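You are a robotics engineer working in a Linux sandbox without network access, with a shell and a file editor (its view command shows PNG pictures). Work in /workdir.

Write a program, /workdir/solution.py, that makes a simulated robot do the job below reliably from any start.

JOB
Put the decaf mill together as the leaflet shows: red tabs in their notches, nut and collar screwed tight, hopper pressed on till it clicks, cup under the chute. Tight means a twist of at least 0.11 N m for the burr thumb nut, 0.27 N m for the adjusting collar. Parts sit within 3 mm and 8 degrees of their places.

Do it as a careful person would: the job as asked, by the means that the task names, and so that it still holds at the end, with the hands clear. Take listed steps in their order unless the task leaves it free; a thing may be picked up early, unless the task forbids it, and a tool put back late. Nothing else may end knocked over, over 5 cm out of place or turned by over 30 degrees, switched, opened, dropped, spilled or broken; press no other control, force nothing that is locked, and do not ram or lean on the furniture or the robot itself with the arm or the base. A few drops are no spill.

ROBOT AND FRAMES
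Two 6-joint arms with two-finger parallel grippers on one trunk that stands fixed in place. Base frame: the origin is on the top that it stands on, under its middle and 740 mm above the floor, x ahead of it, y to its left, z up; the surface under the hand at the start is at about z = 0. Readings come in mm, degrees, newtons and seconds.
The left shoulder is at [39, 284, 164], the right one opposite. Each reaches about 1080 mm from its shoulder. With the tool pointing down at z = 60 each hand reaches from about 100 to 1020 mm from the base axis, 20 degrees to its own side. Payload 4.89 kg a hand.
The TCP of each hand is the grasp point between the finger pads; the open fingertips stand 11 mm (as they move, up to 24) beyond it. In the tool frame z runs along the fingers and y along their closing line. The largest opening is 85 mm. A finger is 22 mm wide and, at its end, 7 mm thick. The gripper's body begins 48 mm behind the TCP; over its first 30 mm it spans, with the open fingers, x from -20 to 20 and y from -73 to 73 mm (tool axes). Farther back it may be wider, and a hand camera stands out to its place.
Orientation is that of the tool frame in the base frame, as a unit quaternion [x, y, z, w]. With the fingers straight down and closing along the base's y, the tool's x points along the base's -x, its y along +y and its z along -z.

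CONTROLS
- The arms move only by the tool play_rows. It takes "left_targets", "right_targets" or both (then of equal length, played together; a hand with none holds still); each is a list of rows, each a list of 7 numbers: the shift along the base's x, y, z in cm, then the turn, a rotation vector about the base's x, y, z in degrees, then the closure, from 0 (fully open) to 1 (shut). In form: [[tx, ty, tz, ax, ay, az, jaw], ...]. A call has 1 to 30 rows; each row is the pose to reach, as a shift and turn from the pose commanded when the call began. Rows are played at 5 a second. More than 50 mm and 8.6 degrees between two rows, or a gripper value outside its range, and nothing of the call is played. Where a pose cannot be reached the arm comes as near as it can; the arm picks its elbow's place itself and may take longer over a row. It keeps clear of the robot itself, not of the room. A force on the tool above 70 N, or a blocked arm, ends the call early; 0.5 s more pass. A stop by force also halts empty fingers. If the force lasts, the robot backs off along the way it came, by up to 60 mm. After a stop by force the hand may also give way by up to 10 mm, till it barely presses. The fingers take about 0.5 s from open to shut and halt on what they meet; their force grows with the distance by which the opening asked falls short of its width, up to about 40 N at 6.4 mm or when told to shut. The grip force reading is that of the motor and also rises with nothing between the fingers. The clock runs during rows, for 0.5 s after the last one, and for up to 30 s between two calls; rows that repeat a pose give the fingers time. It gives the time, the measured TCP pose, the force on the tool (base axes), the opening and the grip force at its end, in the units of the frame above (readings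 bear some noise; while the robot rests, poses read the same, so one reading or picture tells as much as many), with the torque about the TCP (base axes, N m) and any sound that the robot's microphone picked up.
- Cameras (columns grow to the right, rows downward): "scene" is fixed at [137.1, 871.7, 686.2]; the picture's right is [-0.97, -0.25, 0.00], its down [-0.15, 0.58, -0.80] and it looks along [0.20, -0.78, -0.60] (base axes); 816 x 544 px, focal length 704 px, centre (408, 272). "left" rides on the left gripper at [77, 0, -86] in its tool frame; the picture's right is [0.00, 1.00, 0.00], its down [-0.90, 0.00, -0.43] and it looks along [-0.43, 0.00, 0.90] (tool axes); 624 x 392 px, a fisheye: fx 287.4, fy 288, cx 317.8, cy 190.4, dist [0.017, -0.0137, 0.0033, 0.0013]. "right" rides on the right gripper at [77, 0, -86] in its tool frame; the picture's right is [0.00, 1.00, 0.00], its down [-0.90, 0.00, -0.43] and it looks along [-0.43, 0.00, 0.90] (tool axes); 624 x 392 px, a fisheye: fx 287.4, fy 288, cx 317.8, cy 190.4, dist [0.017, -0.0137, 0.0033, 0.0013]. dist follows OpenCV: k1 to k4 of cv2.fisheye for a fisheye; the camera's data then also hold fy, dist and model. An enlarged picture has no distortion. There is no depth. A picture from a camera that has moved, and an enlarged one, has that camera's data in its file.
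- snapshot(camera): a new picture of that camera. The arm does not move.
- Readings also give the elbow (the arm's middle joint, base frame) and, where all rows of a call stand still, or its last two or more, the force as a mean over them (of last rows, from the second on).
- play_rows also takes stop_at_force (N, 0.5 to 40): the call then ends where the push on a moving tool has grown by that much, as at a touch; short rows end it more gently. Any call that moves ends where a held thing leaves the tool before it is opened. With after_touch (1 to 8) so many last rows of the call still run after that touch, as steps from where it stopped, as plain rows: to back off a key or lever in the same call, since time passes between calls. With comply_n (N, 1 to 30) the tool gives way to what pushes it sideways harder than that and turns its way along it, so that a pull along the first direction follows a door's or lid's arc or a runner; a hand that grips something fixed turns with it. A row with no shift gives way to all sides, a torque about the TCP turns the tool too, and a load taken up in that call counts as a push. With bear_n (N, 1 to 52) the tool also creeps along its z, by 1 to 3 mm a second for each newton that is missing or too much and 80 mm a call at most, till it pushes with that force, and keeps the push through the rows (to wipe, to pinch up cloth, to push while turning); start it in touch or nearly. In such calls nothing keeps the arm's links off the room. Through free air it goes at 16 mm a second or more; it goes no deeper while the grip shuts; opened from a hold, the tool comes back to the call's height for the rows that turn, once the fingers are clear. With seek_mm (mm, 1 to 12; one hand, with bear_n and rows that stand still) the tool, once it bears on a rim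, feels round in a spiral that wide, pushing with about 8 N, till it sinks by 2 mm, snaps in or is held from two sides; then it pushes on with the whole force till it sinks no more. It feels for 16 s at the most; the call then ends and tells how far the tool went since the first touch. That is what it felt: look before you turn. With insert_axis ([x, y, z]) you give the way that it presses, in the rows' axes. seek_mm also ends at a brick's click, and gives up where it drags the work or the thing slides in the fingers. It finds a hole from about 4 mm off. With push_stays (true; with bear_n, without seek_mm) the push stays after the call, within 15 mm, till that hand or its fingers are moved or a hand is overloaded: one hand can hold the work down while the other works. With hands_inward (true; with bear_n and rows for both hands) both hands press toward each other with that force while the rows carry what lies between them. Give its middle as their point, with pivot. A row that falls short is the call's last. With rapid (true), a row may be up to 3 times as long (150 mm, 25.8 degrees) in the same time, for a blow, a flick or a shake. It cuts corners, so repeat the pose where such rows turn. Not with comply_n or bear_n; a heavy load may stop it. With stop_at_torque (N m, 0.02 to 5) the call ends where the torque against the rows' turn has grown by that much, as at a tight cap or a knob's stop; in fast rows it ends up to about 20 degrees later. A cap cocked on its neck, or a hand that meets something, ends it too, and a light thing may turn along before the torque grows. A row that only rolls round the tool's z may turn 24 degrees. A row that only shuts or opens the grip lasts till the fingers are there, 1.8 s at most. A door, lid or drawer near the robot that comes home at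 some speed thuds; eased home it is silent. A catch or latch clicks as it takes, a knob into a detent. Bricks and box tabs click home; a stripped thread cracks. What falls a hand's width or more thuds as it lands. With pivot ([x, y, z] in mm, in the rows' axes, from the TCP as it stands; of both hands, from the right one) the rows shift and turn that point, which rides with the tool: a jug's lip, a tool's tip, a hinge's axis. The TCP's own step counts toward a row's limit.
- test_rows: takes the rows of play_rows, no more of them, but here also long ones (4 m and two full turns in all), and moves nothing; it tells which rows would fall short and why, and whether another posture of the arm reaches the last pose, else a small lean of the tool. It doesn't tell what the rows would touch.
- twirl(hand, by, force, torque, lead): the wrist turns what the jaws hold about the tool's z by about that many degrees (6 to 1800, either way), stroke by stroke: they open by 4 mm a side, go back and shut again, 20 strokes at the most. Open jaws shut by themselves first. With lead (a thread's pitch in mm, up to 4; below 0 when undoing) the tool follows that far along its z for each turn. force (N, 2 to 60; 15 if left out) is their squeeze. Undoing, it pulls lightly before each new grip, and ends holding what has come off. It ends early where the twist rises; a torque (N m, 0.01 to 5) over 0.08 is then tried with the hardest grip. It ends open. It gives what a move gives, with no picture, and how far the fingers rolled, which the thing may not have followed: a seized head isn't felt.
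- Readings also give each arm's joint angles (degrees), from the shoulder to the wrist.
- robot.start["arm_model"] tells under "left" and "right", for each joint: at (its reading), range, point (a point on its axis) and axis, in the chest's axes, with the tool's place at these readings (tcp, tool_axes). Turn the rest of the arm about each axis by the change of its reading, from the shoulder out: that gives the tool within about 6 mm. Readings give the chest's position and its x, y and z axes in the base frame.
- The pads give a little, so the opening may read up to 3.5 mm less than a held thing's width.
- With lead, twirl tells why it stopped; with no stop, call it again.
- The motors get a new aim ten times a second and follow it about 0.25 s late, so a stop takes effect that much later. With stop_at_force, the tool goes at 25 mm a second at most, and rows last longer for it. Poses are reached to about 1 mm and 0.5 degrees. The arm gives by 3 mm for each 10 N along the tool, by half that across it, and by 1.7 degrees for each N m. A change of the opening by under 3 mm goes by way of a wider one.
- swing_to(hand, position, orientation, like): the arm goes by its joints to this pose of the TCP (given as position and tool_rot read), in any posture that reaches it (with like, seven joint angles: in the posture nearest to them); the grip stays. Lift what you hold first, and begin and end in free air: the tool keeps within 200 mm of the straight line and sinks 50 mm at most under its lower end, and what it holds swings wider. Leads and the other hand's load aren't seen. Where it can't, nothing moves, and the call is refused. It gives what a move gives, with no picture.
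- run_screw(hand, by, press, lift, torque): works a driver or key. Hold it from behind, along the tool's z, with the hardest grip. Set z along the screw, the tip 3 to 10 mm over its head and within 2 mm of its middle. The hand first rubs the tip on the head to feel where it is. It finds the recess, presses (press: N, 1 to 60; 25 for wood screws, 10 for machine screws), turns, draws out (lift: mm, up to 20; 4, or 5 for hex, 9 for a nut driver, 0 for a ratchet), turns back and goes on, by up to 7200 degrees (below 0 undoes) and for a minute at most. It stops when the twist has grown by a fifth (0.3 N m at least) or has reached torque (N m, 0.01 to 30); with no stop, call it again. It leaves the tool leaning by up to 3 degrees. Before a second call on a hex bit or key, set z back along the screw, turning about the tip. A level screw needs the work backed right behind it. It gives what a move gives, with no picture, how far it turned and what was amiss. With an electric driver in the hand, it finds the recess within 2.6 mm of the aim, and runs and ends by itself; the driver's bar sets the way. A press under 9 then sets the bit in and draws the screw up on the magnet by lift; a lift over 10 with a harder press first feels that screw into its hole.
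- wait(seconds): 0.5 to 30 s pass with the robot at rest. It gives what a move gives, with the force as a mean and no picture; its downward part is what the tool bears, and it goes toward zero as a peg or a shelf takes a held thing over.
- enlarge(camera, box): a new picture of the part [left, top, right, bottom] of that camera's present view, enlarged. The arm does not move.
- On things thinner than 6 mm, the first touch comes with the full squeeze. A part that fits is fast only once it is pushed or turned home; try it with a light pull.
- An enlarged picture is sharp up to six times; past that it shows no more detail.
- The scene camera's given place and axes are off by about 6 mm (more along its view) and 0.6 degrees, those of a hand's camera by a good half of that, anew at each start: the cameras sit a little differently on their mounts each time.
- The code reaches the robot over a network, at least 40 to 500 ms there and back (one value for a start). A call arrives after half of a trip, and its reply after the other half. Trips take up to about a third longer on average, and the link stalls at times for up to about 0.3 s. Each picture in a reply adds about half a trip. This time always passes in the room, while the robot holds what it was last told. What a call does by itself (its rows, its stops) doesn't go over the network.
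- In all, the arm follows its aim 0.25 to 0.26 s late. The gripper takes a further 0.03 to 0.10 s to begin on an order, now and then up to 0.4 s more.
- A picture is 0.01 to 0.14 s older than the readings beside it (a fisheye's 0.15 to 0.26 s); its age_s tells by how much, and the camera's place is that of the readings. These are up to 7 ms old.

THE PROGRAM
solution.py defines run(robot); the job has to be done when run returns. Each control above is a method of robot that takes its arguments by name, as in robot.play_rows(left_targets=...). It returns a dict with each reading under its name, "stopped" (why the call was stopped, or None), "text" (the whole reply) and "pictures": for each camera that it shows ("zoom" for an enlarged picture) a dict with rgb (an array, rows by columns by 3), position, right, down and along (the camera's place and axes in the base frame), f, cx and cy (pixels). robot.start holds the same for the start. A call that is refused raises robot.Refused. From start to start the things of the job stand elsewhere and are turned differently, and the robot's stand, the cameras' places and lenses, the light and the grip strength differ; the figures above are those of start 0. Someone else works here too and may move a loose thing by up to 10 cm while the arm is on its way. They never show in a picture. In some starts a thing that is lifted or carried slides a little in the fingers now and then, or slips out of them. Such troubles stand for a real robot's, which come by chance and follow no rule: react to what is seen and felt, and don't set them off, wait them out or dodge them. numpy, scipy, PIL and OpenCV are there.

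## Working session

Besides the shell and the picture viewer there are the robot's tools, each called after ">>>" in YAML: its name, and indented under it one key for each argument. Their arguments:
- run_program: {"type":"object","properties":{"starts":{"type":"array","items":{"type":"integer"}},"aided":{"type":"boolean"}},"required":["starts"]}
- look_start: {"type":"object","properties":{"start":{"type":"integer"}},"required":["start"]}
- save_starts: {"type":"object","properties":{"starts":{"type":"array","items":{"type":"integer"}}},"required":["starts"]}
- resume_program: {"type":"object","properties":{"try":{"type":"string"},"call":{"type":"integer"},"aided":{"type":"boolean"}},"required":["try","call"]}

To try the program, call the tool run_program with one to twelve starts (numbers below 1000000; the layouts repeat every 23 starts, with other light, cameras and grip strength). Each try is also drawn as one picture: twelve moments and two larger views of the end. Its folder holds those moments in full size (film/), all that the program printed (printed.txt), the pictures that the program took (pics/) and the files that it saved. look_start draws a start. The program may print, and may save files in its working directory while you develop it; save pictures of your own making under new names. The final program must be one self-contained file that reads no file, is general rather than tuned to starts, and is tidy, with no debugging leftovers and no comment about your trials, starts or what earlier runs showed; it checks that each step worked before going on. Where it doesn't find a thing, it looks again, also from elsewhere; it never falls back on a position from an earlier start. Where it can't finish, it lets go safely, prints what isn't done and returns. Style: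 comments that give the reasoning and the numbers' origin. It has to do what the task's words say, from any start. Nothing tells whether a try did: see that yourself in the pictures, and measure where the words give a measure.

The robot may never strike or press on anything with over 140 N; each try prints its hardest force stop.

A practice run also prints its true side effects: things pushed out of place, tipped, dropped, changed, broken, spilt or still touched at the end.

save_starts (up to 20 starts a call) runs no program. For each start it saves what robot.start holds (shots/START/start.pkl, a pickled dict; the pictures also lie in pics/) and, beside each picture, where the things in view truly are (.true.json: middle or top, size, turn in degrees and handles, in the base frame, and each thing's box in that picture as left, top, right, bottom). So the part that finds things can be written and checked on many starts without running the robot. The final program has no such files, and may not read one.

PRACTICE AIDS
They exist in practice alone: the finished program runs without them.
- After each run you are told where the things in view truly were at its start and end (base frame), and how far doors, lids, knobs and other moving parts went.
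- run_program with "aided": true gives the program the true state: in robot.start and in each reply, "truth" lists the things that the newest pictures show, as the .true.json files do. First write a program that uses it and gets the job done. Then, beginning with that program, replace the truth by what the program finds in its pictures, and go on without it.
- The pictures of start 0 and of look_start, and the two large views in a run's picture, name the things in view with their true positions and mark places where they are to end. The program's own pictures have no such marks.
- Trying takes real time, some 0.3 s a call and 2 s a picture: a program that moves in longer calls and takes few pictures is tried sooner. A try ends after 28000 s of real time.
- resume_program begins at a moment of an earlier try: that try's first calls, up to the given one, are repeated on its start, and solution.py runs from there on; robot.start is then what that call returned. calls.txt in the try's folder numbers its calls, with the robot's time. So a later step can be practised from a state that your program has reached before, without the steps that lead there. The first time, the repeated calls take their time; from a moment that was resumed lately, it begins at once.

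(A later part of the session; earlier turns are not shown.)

View /workdir/view/a.jpg

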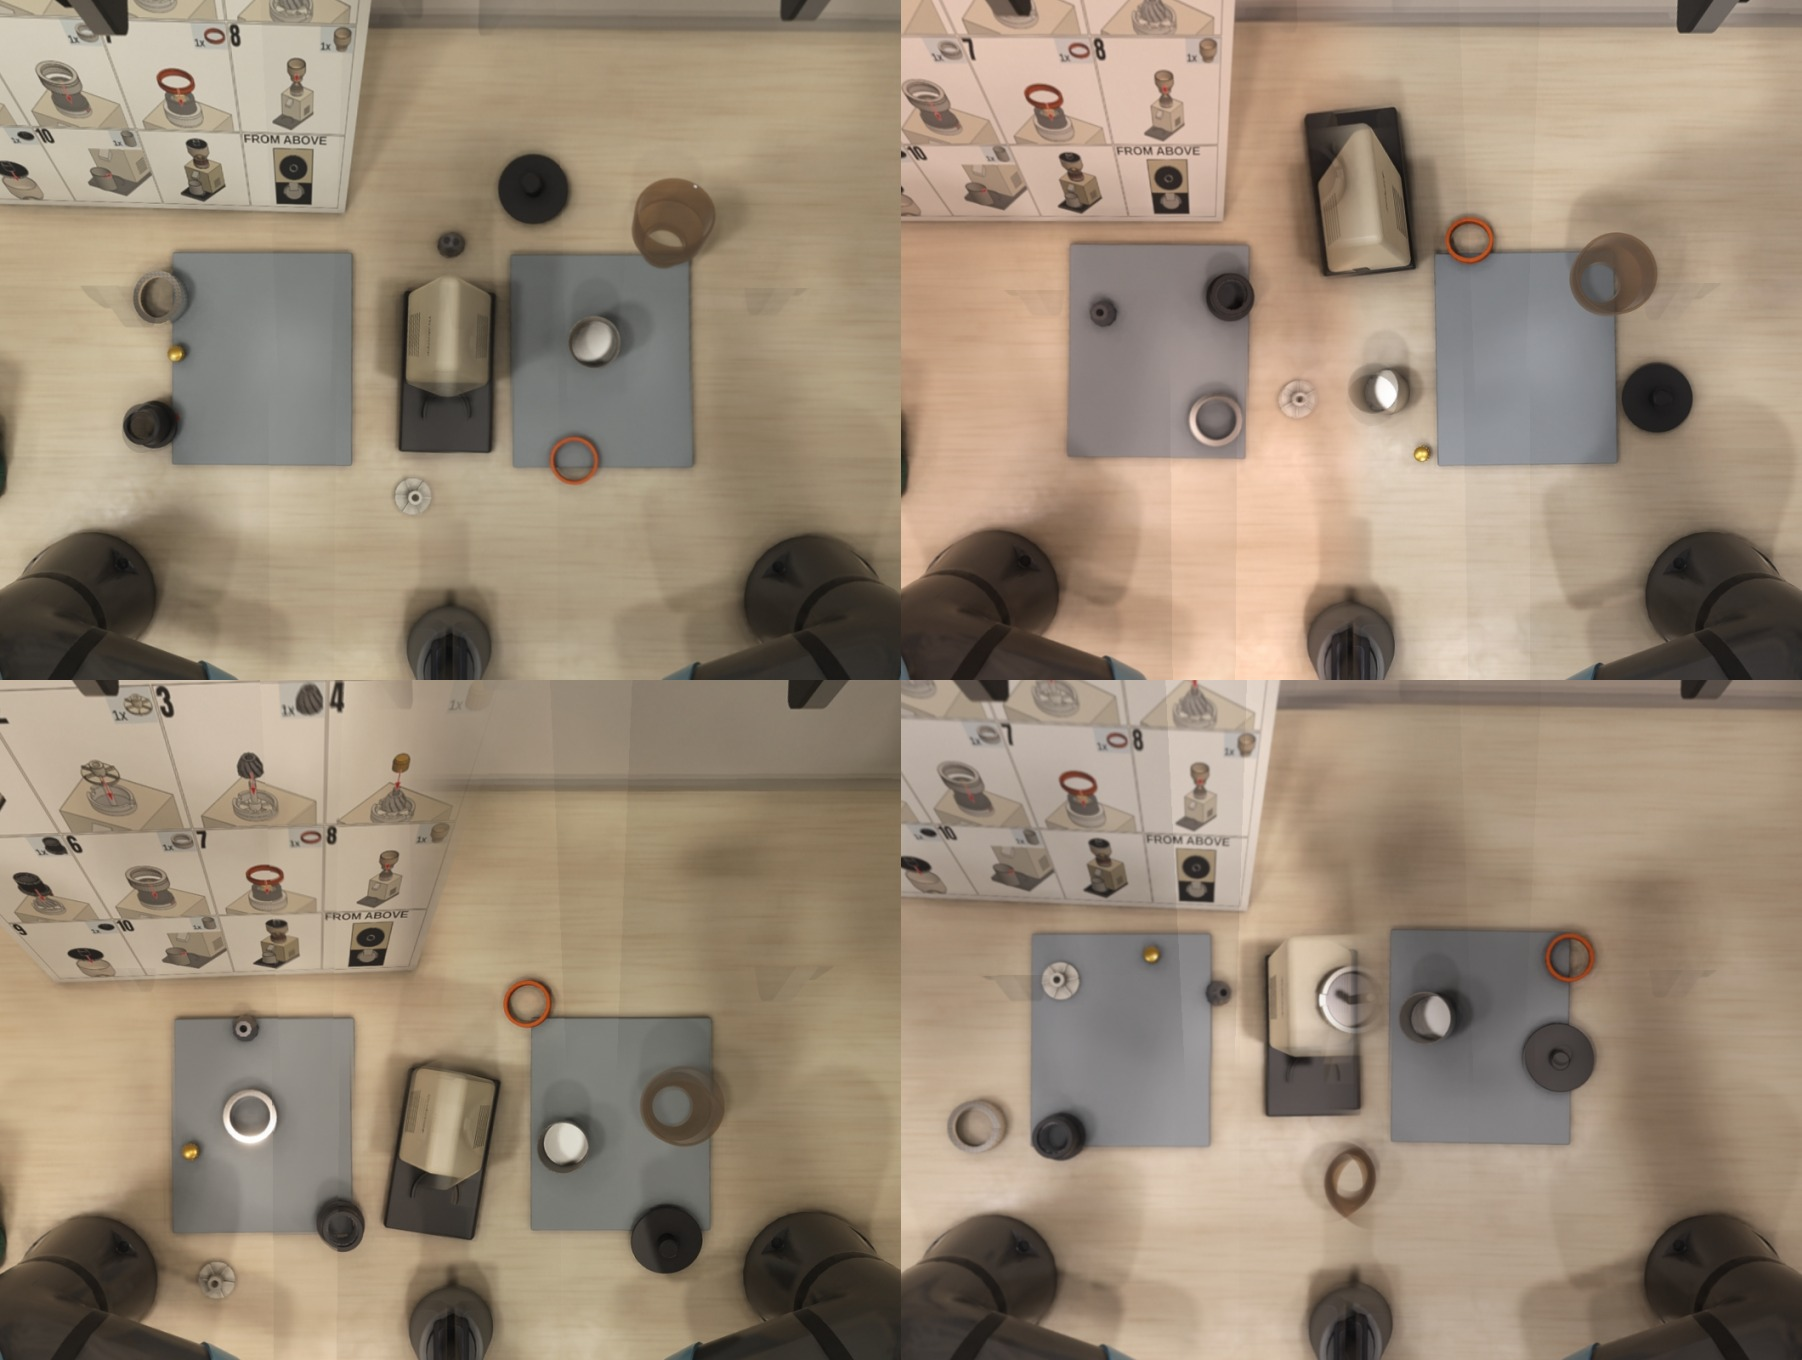

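```bash
cd /workdir && ls src dev runs && wc -l src/*.py dev/*.py
```

```text
dev:
base.py
build.sh
c1.py
c2.py
c3.py
cov.py
harness.py
ho.py
j1.py
k1.py
lib.py
m1.py
m14.pkl
m2.py
m3.py
mounts020.pkl
ortho.py
prof.py
r1.py
s1.py
sheet.py
t1.py
t2.py
t3.py
t4.py
t5.py
tile.py

runs:
002_start1
004_start0
005_start14
006_start14
007_start14
008_start14
009_start15
009_start8
010_start15
010_start8
011_start14
012_start14
013_start14
014_start14
015_start14
016_start14
017_start14
018_start14
019_start14
020_start0
020_start10
020_start12
020_start17
020_start22
020_start4
020_start5
020_start6

src:
1_basics.py
2a_shape.py
2b_parts.py
3_vision.py
4_kinematics.py
5_rig.py
   88 src/1_basics.py
   92 src/2a_shape.py
   75 src/2b_parts.py
  221 src/3_vision.py
  123 src/4_kinematics.py
  229 src/5_rig.py
   53 dev/base.py
   15 dev/c1.py
   20 dev/c2.py
   24 dev/c3.py
   25 dev/cov.py
   55 dev/harness.py
   20 dev/ho.py
  209 dev/j1.py
   21 dev/k1.py
   93 dev/lib.py
   23 dev/m1.py
   19 dev/m2.py
   25 dev/m3.py
   15 dev/ortho.py
   18 dev/prof.py
   23 dev/r1.py
   11 dev/s1.py
   16 dev/sheet.py
   13 dev/t1.py
   28 dev/t2.py
   50 dev/t3.py
   32 dev/t4.py
   14 dev/t5.py
   14 dev/tile.py
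 1664 total
```

```bash
cd /workdir && cat src/1_basics.py src/2a_shape.py src/2b_parts.py
```

```text
import itertools

import cv2
import numpy as np
from scipy.spatial.transform import Rotation

HANDS = ("left", "right")
X, Y, Z = np.eye(3)
DOWN = np.diag([-1.0, 1.0, -1.0])  # fingers down, closing along y, camera on the robot's side


class Trouble(Exception):
    """A step did not work out. The message says what was seen or felt."""


def other(hand):
    return HANDS[hand == "left"]


def norm(v):
    return float(np.linalg.norm(v))


def unit(v):
    return np.asarray(v, float) / (np.linalg.norm(v, axis=-1, keepdims=True) + 1e-12)


def turn(vector):
    """Rotation matrix of a rotation vector in degrees."""
    return cv2.Rodrigues(np.radians(np.asarray(vector, float)))[0]


def turn_of(matrix):
    """Rotation vector, in degrees, of a rotation matrix."""
    return Rotation.from_matrix(matrix).as_rotvec(degrees=True)


def swing(a, b):
    """The shortest rotation that takes direction a to direction b."""
    a, b = unit(a), unit(b)
    axis = np.cross(a, b)
    if norm(axis) < 1e-9:
        return np.eye(3) if a @ b > 0 else turn(180 * unit(np.cross(a, [0.3, 0.5, 0.8])))
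    return turn(unit(axis) * np.degrees(np.arctan2(norm(axis), a @ b)))


def angle(a, b):
    return float(np.degrees(np.arccos(np.clip(unit(a) @ unit(b), -1, 1))))


def wrap(degrees, period=360):
    return (degrees + period / 2) % period - period / 2


def heading(v):
    return float(np.degrees(np.arctan2(v[1], v[0])))


class Pose:
    """A rigid placement: `a @ b` chains two, `a(points)` maps points."""

    def __init__(self, p=(0, 0, 0), R=None):
        self.p = np.array(p, float)
        self.R = np.eye(3) if R is None else np.array(R, float)

    def __matmul__(self, inner):
        return Pose(self(inner.p), self.R @ inner.R)

    def __call__(self, points):
        return np.asarray(points, float) @ self.R.T + self.p

    def inverse(self):
        return Pose(-self.p @ self.R, self.R.T)

    def shifted(self, by):
        return Pose(self.p + by, self.R)

    def turned(self, rotation, about):
        return Pose(about + rotation @ (self.p - about), rotation @ self.R)

    def toward(self, goal, share):
        return Pose(self.p + share * (goal.p - self.p), turn(share * turn_of(goal.R @ self.R.T)) @ self.R)

    @property
    def axis(self):
        return self.R[:, 2]


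# ---------------------------------------------------------------------------------------------
# Shapes. All sizes are in mm, measured on enlarged pictures of the parts; z = 0 is the foot.
# ---------------------------------------------------------------------------------------------

class Shape:
    """Turned sections, plus straight edges and boxes, with the edges that they show to an eye.

    sections: outlines of (radius, z) corners, which hide what lies behind them
    rims:     circles (radius, z) that show as edges
    walls:    (radius, z, radius, z) of cylinders and cones whose outline shows
    lines:    straight edges, as two points;  boxes: (low corner, high corner), which hide too"""

    GRID = 0.25

    def __init__(self, sections=(), rims=(), walls=(), lines=(), boxes=()):
        self.sections, self.rims, self.walls = list(sections), list(rims), list(walls)
        self.lines, self.boxes = list(lines), [np.array(b, float) for b in boxes]
        corners = np.array([c for s in self.sections for c in s] + self.rims + [(0, 0)], float)
        self.radius, self.height = corners.max(axis=0)
        solid = np.zeros((int(self.height / self.GRID) + 6, int(self.radius / self.GRID) + 4), np.uint8)
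        for section in self.sections:
            cv2.fillPoly(solid, [np.round(np.array(section) / self.GRID + [0, 2]).astype(np.int32)], 1)
        self.solid = cv2.erode(solid, np.ones((5, 5), np.uint8)) > 0  # so that no edge hides itself
        points, tangents, numbers = [np.zeros((0, 3))], [np.zeros((0, 3))], []
        for number, (radius, z) in enumerate(self.rims):
            a = np.linspace(0, 2 * np.pi, int(24 + 2 * radius), endpoint=False) + number
            points.append(np.column_stack([radius * np.cos(a), radius * np.sin(a), z + 0 * a]))
            tangents.append(np.column_stack([-np.sin(a), np.cos(a), 0 * a]))
            numbers += [number] * len(a)
        for number, ends in enumerate(self.lines, len(self.rims)):
            points.append(self._along(*np.array(ends, float)))
            tangents.append(np.tile(unit(np.subtract(ends[1], ends[0])), (len(points[-1]), 1)))
            numbers += [number] * len(points[-1])
        self.fixed = np.vstack(points), np.vstack(tangents), np.array(numbers, int)

    @staticmethod
    def _along(a, b):
        count = int(np.clip(norm(b - a) / 2, 3, 24))
        return a + (b - a) * (np.arange(count)[:, None] + 0.5) / count

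    def hides(self, points, eye):
        """Which points (in the shape's frame) lie behind the shape."""
        hidden = hidden_by(self.boxes, points, eye)
        if self.sections and len(points):
            rays = unit(eye - points)
            # March along each ray through the ball that holds the sections.
            low = min(z for section in self.sections for _, z in section)
            middle, size = Z * (low + self.height) / 2, np.hypot(self.radius, (self.height - low) / 2)
            nearest = np.sum((middle - points) * rays, axis=1)
            way = np.maximum(nearest - size, 0.4)[:, None] + np.arange(0, 2 * size, 0.9)
            x, y, z = (points[:, k, None] + way * rays[:, k, None] for k in range(3))
            rows = np.clip(z / self.GRID + 2.5, 0, self.solid.shape[0] - 1).astype(int)
            columns = np.minimum(np.hypot(x, y) / self.GRID + 0.5, self.solid.shape[1] - 1).astype(int)
            hidden |= self.solid[rows, columns].any(axis=1)
        return hidden

    def edges(self, eye):
        """Points, tangents and edge numbers of all that an eye (in the shape's frame) sees."""
        points, tangents, numbers = ([part] for part in self.fixed)
        out, bearing = np.hypot(eye[0], eye[1]) + 1e-6, np.arctan2(eye[1], eye[0])
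        for number, (r0, z0, r1, z1) in enumerate(self.walls, len(self.rims) + len(self.lines)):
            # A cone's outline is where the ray from the eye touches it.
            cosine = (r0 + (r1 - r0) / (z1 - z0) * (eye[2] - z0)) / out
            for a in bearing + np.arccos(cosine) * np.array([-1, 1]) if abs(cosine) < 0.95 else ():
                radial = np.array([np.cos(a), np.sin(a), 0])
                ends = r0 * radial + z0 * Z, r1 * radial + z1 * Z
                points.append(self._along(*ends))
                tangents.append(np.tile(unit(ends[1] - ends[0]), (len(points[-1]), 1)))
                numbers.append(np.full(len(points[-1]), number))
        points, tangents, numbers = np.vstack(points), np.vstack(tangents), np.concatenate(numbers)
        endways = np.abs(np.sum(unit(eye - points) * tangents, axis=1)) > 0.97
        keep = ~self.hides(points, eye) & ~endways
        return points[keep], tangents[keep], numbers[keep]


def tip_reach(gap):
    """How far the fingertips stand beyond the TCP at an opening (found by touching the table)."""
    return float(np.interp(gap, [0, 17, 34, 51, 68.7, 85], [24.0, 24.1, 22.8, 20.5, 16.5, 10.8]))


def finger_boxes(gap):
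    """The pads, their backs, the links and the palm, in the tool frame, a little too large."""
    tip, inner = tip_reach(gap), gap / 2
    boxes = [((-20, -40, -80), (20, 40, -46))]
    for side in (-1, 1):
        for half, y0, y1, z0, z1 in ((11.5, inner - 0.3, inner + 8, tip - 39, tip + 0.7),
                                     (9, inner, inner + 14, tip - 45, tip - 5),
                                     (20, min(inner, 14), inner + 32, -60, tip - 36)):
            boxes.append(((-half, min(side * y0, side * y1), z0), (half, max(side * y0, side * y1), z1)))
    return np.array(boxes, float)


def tube(inner, outer, z0, z1):
    return [(inner, z0), (outer, z0), (outer, z1), (inner, z1)]


class Part:
    """shape: as it stands on the table, the way up that it is fitted
    grip:  height of the fingertips above its foot, and the opening that it then reads
    seat:  height of its foot above the table once it is on the mill
    entry: height of its foot when it first meets what it goes onto or into"""

    def __init__(self, title, shape, grip, seat, entry):
        self.title, self.shape, self.seat, self.entry = title, shape, seat, entry
        self.tips, self.width = grip


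PARTS = {  # in the leaflet's order
    "sweeper": Part("grounds sweeper", Shape(
        [tube(4.3, 21.5, 0, 2.6), tube(4.3, 8, 0, 13.7)],
        [(21.5, 0.2), (21.5, 2.4), (8, 13.5), (4.35, 13.7), (5.5, 0)], [(8, 6, 8, 13.5)]),
        grip=(7.5, 15.7), seat=125, entry=167),
    "cone": Part("cone burr", Shape(
        [[(4.3, 0), (15, 0), (14, 9.5), (8.7, 18), (4.3, 18)]],
        [(15.1, 0.3), (8.7, 18), (4.35, 18), (4.35, 0)], [(15.1, 0, 14, 9.5), (14, 9.5, 8.7, 18)]),
        grip=(3, 28), seat=139, entry=167),
    "nut": Part("burr thumb nut", Shape(
        [[(4.2, 0), (9.4, 0), (9.4, 11), (8, 13.2), (4, 14.4), (0, 14.6), (0, 11), (4.2, 11)]],
        [(9.4, 0.1), (9.1, 10.9), (7.9, 13.2), (4.3, 0)], [(9.4, 0, 9.4, 11)]),
        grip=(3.5, 18.4), seat=157, entry=167),
    "ring": Part("ring burr", Shape(
        [tube(17, 22.4, 0, 35.6), tube(17, 27.4, 5.6, 10.7)],
        [(22.3, 35.2), (16.9, 35.6), (27.4, 10.6), (27.4, 5.8), (22.3, 0.4), (16.9, 0)], [(22.4, 11, 22.4, 35)]),
        grip=(18, 43.6), seat=131, entry=136),
    "collar": Part("adjusting collar", Shape(
        [tube(28.3, 29.9, 0, 17.6), tube(23, 29.9, 13.7, 17.6)],
        [(29.9, 17.4), (23, 17.5), (29.9, 0.3), (23, 13.7), (28.3, 0)], [(29.9, 0, 29.9, 17.4)]),
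        grip=(6, 59.4), seat=129, entry=152),
    "seal": Part("hopper seal", Shape(
        [tube(22.3, 26.9, 0, 8.6)],
        [(26.9, 8), (26.9, 0.5), (22.3, 8.5), (22.5, 0.6)], [(26.9, 0.5, 26.9, 8)]),
        grip=(2.5, 53.5), seat=147, entry=167),
    "hopper": Part("small hopper", Shape(  # clear plastic: it hides nothing
        [], [(38.4, 72), (36.4, 71.8), (24.6, 0), (22.8, 0.2), (36.5, 38), (22.8, 13.7)],
        [(38.4, 38, 38.4, 72), (24.6, 14, 38.4, 38), (24.6, 0, 24.6, 14)]),
        grip=(50, 79), seat=156, entry=167),
    "lid": Part("small hopper lid", Shape(
        [tube(0, 36, 0, 7), tube(0, 41, 6.7, 9.2), tube(0, 11, 7, 26.5)],
        [(41, 9.1), (41, 6.8), (11, 25.6), (36, 0.5)], [(11, 9.5, 11, 25.6)]),
        grip=(13, 22.4), seat=221, entry=228),
    "cup": Part("grounds cup", Shape(
        [tube(25.6, 27, 0, 55), tube(0, 27, 0, 1.6)],
        [(26.8, 55), (25.8, 55), (27, 1.5), (25.2, 1.8)], [(27, 1.5, 27, 55)]),
        grip=(30, 53.2), seat=14, entry=14),
}

# The mill's frame: origin on the table under the shaft, x toward the chute, notches on the y axis.
PLATE, BODY = ((-60, -54.3, 0), (128, 54.3, 14)), ((-55, -50, 0), (45, 50, 125))
CHUTE = ((40, -13, 83), (77, 13, 121))
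HOLDER = 80.5  # from the shaft to the middle of the cup's place


def mill_shape(outline):
    """The burr seat and the shaft; with `outline` also the straight edges of plate and chute."""
    lines = [((x, s * 23.2, 136.1), (x, s * 27.2, 136.1)) for x in (-5, 5) for s in (-1, 1)]
    if outline:
        lines += [((x, -48, 1), (x, 48, 1)) for x in (-60, 128)] + [((75.5, -12, 98), (75.5, 12, 98))]
        lines += [((-54, s * 54.3, 1), (122, s * 54.3, 1)) for s in (-1, 1)]
        lines += [((46, s * 12.7, 119), (75.5, s * 12.7, 98)) for s in (-1, 1)]
    return Shape([tube(23, 28, 124.8, 136.1), [(0, 125), (4, 125), (4, 165.8), (2.8, 167), (0, 167)]],
                 [(23, 136.1), (27.95, 136.1), (2.85, 167), (28, 124.8)], [(4, 135, 4, 155)], lines,
                 [np.add(box, [[1, 1, 1], [-1, -1, -1]]) for box in (PLATE, BODY)])


SEAT, MILL = mill_shape(False), mill_shape(True)
```

```bash
cd /workdir && cat src/3_vision.py
```

```text
# ---------------------------------------------------------------------------------------------
# Seeing: the edges of a shape are laid over enlarged pictures and moved till they match.
# ---------------------------------------------------------------------------------------------

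def camera_pose(data):
    axes = np.column_stack([data["right"], data["down"], data["along"]])
    return Pose(data["position"], Rotation.from_matrix(axes).as_matrix())


class Picture:
    """An enlarged picture of a hand camera: a plain pinhole view."""

    def __init__(self, data, hand, mounts, tool, gap):
        self.hand, self.mounts, self.tool, self.gap = hand, mounts, tool, gap
        self.stated = camera_pose(data)
        self.f = data["f"]
        self.centre = np.array([data["cx"], data["cy"]]) - 0.5  # array indices count pixel middles
        self.rgb = np.asarray(data["rgb"])[..., :3]
        self.size = np.array(self.rgb.shape[1::-1])
        self._slopes = {}

    @property
    def eye(self):
        return self.stated @ self.mounts[self.hand]

    def project(self, points):
        """Pixels and depths of points of the base frame."""
        q = self.eye.inverse()(points)
        depth = np.maximum(q[..., 2], 1.0)
        return self.centre + self.f * q[..., :2] / depth[..., None], depth

    def shows(self, points, margin=4):
        pixels, depth = self.project(points)
        inside = (depth > 30) & np.all((pixels > margin) & (pixels < self.size - margin), axis=-1)
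        local = self.tool.inverse()
        return inside & ~hidden_by(finger_boxes(self.gap), local(points), local(self.eye.p))

    def colours(self, points):
        return sample(self.rgb, self.project(points)[0]).astype(float)

    def slopes(self, blur):
        """Gradients (x and y of each colour), scaled so that a clean edge reads as its step.

        They are of the logarithm, so that edges count alike on black and on white parts and in
        any light; the 25 added keeps the grain of the darkest pixels from counting."""
        level = int(round(2 * np.log2(max(blur, 1.0))))
        if level not in self._slopes:
            sigma = 2 ** (level / 2)
            soft = cv2.GaussianBlur(np.log(self.rgb.astype(np.float32) + 25), (0, 0), sigma)
            scale = np.hypot(sigma, 1.0) * np.sqrt(2 * np.pi) / 8
            self._slopes = dict(list(self._slopes.items())[-2:])
            self._slopes[level] = [cv2.Sobel(soft, -1, 1 - k, k, scale=scale) for k in (0, 1)]
        return self._slopes[level]

    def contrast(self, pixels, normals, blur):
        """How strong an edge runs square to `normals` at `pixels`; slanting ones count less."""
        gx, gy = (sample(g, pixels) for g in self.slopes(blur))
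        nx, ny = (normals[..., k, None].astype(np.float32) for k in (0, 1))
        across = np.sqrt(np.mean((gx * nx + gy * ny) ** 2, axis=-1))
        along = np.sqrt(np.mean((gy * nx - gx * ny) ** 2, axis=-1))
        return np.maximum(across - 0.7 * along, 0)


def sample(image, pixels):
    flat = np.asarray(pixels, np.float32).reshape(-1, 2)
    rows = np.resize(flat, (-(-len(flat) // 512) or 1, 512, 2))  # remap wants a 2-D map
    values = cv2.remap(image, rows, None, cv2.INTER_LINEAR, borderMode=cv2.BORDER_REPLICATE)
    return values.reshape(-1, *image.shape[2:])[:len(flat)].reshape(np.shape(pixels)[:-1] + image.shape[2:])


def hidden_by(boxes, points, eye):
    """Which points have one of the boxes (low corner, high corner) between them and the eye."""
    hidden = np.zeros(np.shape(points)[:-1], bool)
    rays = eye - points
    rays = np.where(np.abs(rays) < 1e-6, 1e-6, rays)
    for low, high in boxes:
        a, b = (low - points) / rays, (high - points) / rays
        enter, leave = np.minimum(a, b).max(axis=-1), np.maximum(a, b).min(axis=-1)
        hidden |= (leave > np.maximum(enter, 0)) & (enter < 1)
    return hidden


def visible_edges(picture, shape, pose, covers=()):
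    """The shape's edge points that the picture shows: places, pixel normals, edge numbers."""
    eye = picture.eye.p
    points, tangents, numbers = shape.edges(pose.inverse()(eye))
    points, tangents = pose(points), tangents @ pose.R.T
    keep = picture.shows(points)
    for cover, place in covers:
        keep &= ~cover.hides(place.inverse()(points), place.inverse()(eye))
    points, tangents = points[keep], tangents[keep]
    along = unit(picture.project(points + 0.1 * tangents)[0] - picture.project(points)[0])
    return points, along[:, ::-1] * [1, -1], numbers[keep]


FAINT = 0.06  # an edge of this contrast (6 % in brightness) counts half


class Match:
    """For each visible edge point of a shape, the three best picture edges within `reach` mm."""

    def __init__(self, picture, shape, pose, reach, covers=()):
        self.picture, self.sure = picture, False
        points, self.normals, self.numbers = visible_edges(picture, shape, pose, covers)
        self.local = pose.inverse()(points)
        self.pixels, depth = picture.project(points)
        self.grain = float(np.mean(depth)) / picture.f if len(depth) else 1.0  # mm a pixel
        span = max(reach / self.grain, 2.5)
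        steps = np.linspace(-span, span, 21)
        across = self.normals[:, None]
        strength = picture.contrast(self.pixels[:, None] + steps[:, None] * across, across, span / 7)
        before, here, after = strength[:, :-2], strength[:, 1:-1], strength[:, 2:]
        peaks = np.where((here > before) & (here >= after), here, 0)
        between = 0.5 * (after - before) / np.maximum(2 * here - before - after, 1e-6)
        places = steps[1:-1] + np.clip(between, -1, 1) * (steps[1] - steps[0])
        best = np.argsort(-peaks, axis=1)[:, :3]
        peaks = np.take_along_axis(peaks, best, 1)
        self.offsets = np.take_along_axis(places, best, 1)
        self.trust = peaks ** 2 / (peaks ** 2 + FAINT ** 2) * np.sqrt(peaks / (peaks[:, :1] + 1e-6))

    def misfit(self, pose, slack):
        """Each point's way (mm) to its likeliest edge, the weight of that, and how it moves."""
        points = pose(self.local)
        pixels, depth = self.picture.project(points)
        moved = np.sum((pixels - self.pixels) * self.normals, axis=1)
        gaps = (self.offsets - moved[:, None]) * self.grain
        width = np.inf if self.sure else max(slack, 0.8 * self.grain)
        weights = self.trust * np.exp(-0.5 * (gaps / width) ** 2)
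        rows, best = np.arange(len(gaps)), weights.argmax(axis=1)
        outward = np.sum((pixels - self.picture.centre) * self.normals, axis=1) / self.picture.f
        slope = np.column_stack([self.normals, -outward]) @ self.picture.eye.R.T
        slope *= (self.grain * self.picture.f / depth)[:, None]
        return gaps[rows, best], weights[rows, best], points, slope

    def settled(self, pose):
        """Keep only the edges that `pose` matches, and hold to them however the pose changes."""
        gaps, weights, points, _ = self.misfit(pose, 0.2)
        self.pixels, self.sure = self.picture.project(points)[0], True
        self.offsets, self.trust = gaps[:, None] / self.grain, weights[:, None]
        return self


class Fit:
    """A fitted pose, and the share of the shape's edges that the pictures bear out."""

    def __init__(self, pose, matches):
        self.pose, self.matches = pose, matches
        self.shares = [m.misfit(pose, 0.25)[1] for m in matches]
        self.count = sum(map(len, self.shares))
        self.support = float(np.concatenate(self.shares).mean()) if self.count else 0.0

    def support_of(self, numbers):
        chosen = np.concatenate([s[np.isin(m.numbers, numbers)] for s, m in zip(self.shares, self.matches)])
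        return float(chosen.mean()) if len(chosen) else 0.0


def improve(matches, pose, prior, spread, slack, hands=()):
    """One Gauss-Newton step. `spread` is how far the pose may be off `prior` beforehand: x, y, z
    in mm, then degrees about them. The mounts of the cameras of `hands` are fitted too; the task
    says that they are off by some 3 mm, more along the view, and 0.35 degrees."""
    mounts = matches[0].picture.mounts
    stiffness = 1 / np.array(list(spread) + [2.5, 2.5, 6, 0.35, 0.35, 0.35] * len(hands), float) ** 2
    off = [pose.p - prior.p, turn_of(pose.R @ prior.R.T)]
    for hand in hands:
        off += [mounts[hand].p, turn_of(mounts[hand].R)]
    normal, pull = np.diag(stiffness), -stiffness * np.concatenate(off)
    for match in matches:
        gaps, weights, points, slope = match.misfit(pose, slack)
        rows = np.zeros((len(gaps), len(stiffness)))
        rows[:, :3], rows[:, 3:6] = slope, np.radians(np.cross(points - pose.p, slope))
        if hands:
            eye, k = match.picture.eye, 6 + 6 * hands.index(match.picture.hand)
            rows[:, k:k + 3] = -slope @ eye.R
            rows[:, k + 3:k + 6] = -np.radians(np.cross(points - eye.p, slope)) @ eye.R
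        # Neighbouring points err alike: a picture is worth about 60 independent ones.
        weights = weights * min(1, 60 / max(len(gaps), 1)) / max(slack, match.grain) ** 2
        normal += rows.T @ (rows * weights[:, None])
        pull += rows.T @ (gaps * weights)
    step = np.linalg.solve(normal, pull)
    for hand, change in zip(hands, step[6:].reshape(-1, 6)):
        mounts[hand] = mounts[hand] @ Pose(change[:3], turn(change[3:]))
    return Pose(pose.p + step[:3], turn(step[3:6]) @ pose.R)


def fit(pictures, shape, pose, spread, reaches=(2.4, 1.2, 0.6), covers=(), prior=None):
    """Robust least squares from `pose`, searching ever nearer to the edges."""
    prior = prior or pose
    for reach in reaches:
        matches = [Match(p, shape, pose, reach, covers) for p in pictures]
        for slack in reach * np.array([0.6, 0.5, 0.4, 0.3, 0.3]):
            pose = improve(matches, pose, prior, spread, slack)
    return Fit(pose, matches)


def calibrate(fits, spread):
    """Find a camera's true mount: the one with which single pictures of one thing agree."""
    matches = [m.settled(f.pose) for f in fits for m in f.matches]
    pose = prior = fits[0].pose
    for _ in range(4):
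        pose = improve(matches, pose, prior, spread, 0.2, [matches[0].picture.hand])
    return pose


def slide(picture, shape, pose, reach, covers=(), ways=(X, Y)):
    """Try the shape on a grid of shifts up to `reach` mm; gives the best pose and its score."""
    points, normals, _ = visible_edges(picture, shape, pose, covers)
    if len(points) < 10:
        return pose, 0.0
    thin = slice(None, None, max(1, len(points) // 120))
    points, normals = points[thin], normals[thin]
    pixels, depth = picture.project(points)
    step = max(reach / 14, 0.5)
    ticks = np.arange(-reach, reach + 0.01, step)
    grid = np.array(list(itertools.product(ticks, repeat=len(ways))))
    moves = np.array([picture.project(points + way)[0] - pixels for way in ways])
    strength = picture.contrast(pixels + np.tensordot(grid, moves, 1), normals,
                                0.6 * step * picture.f / depth.mean())
    scores = np.mean(strength / (strength + 2 * FAINT), axis=1)
    return pose.shifted(grid[scores.argmax()] @ np.array(ways)), float(scores.max())
```

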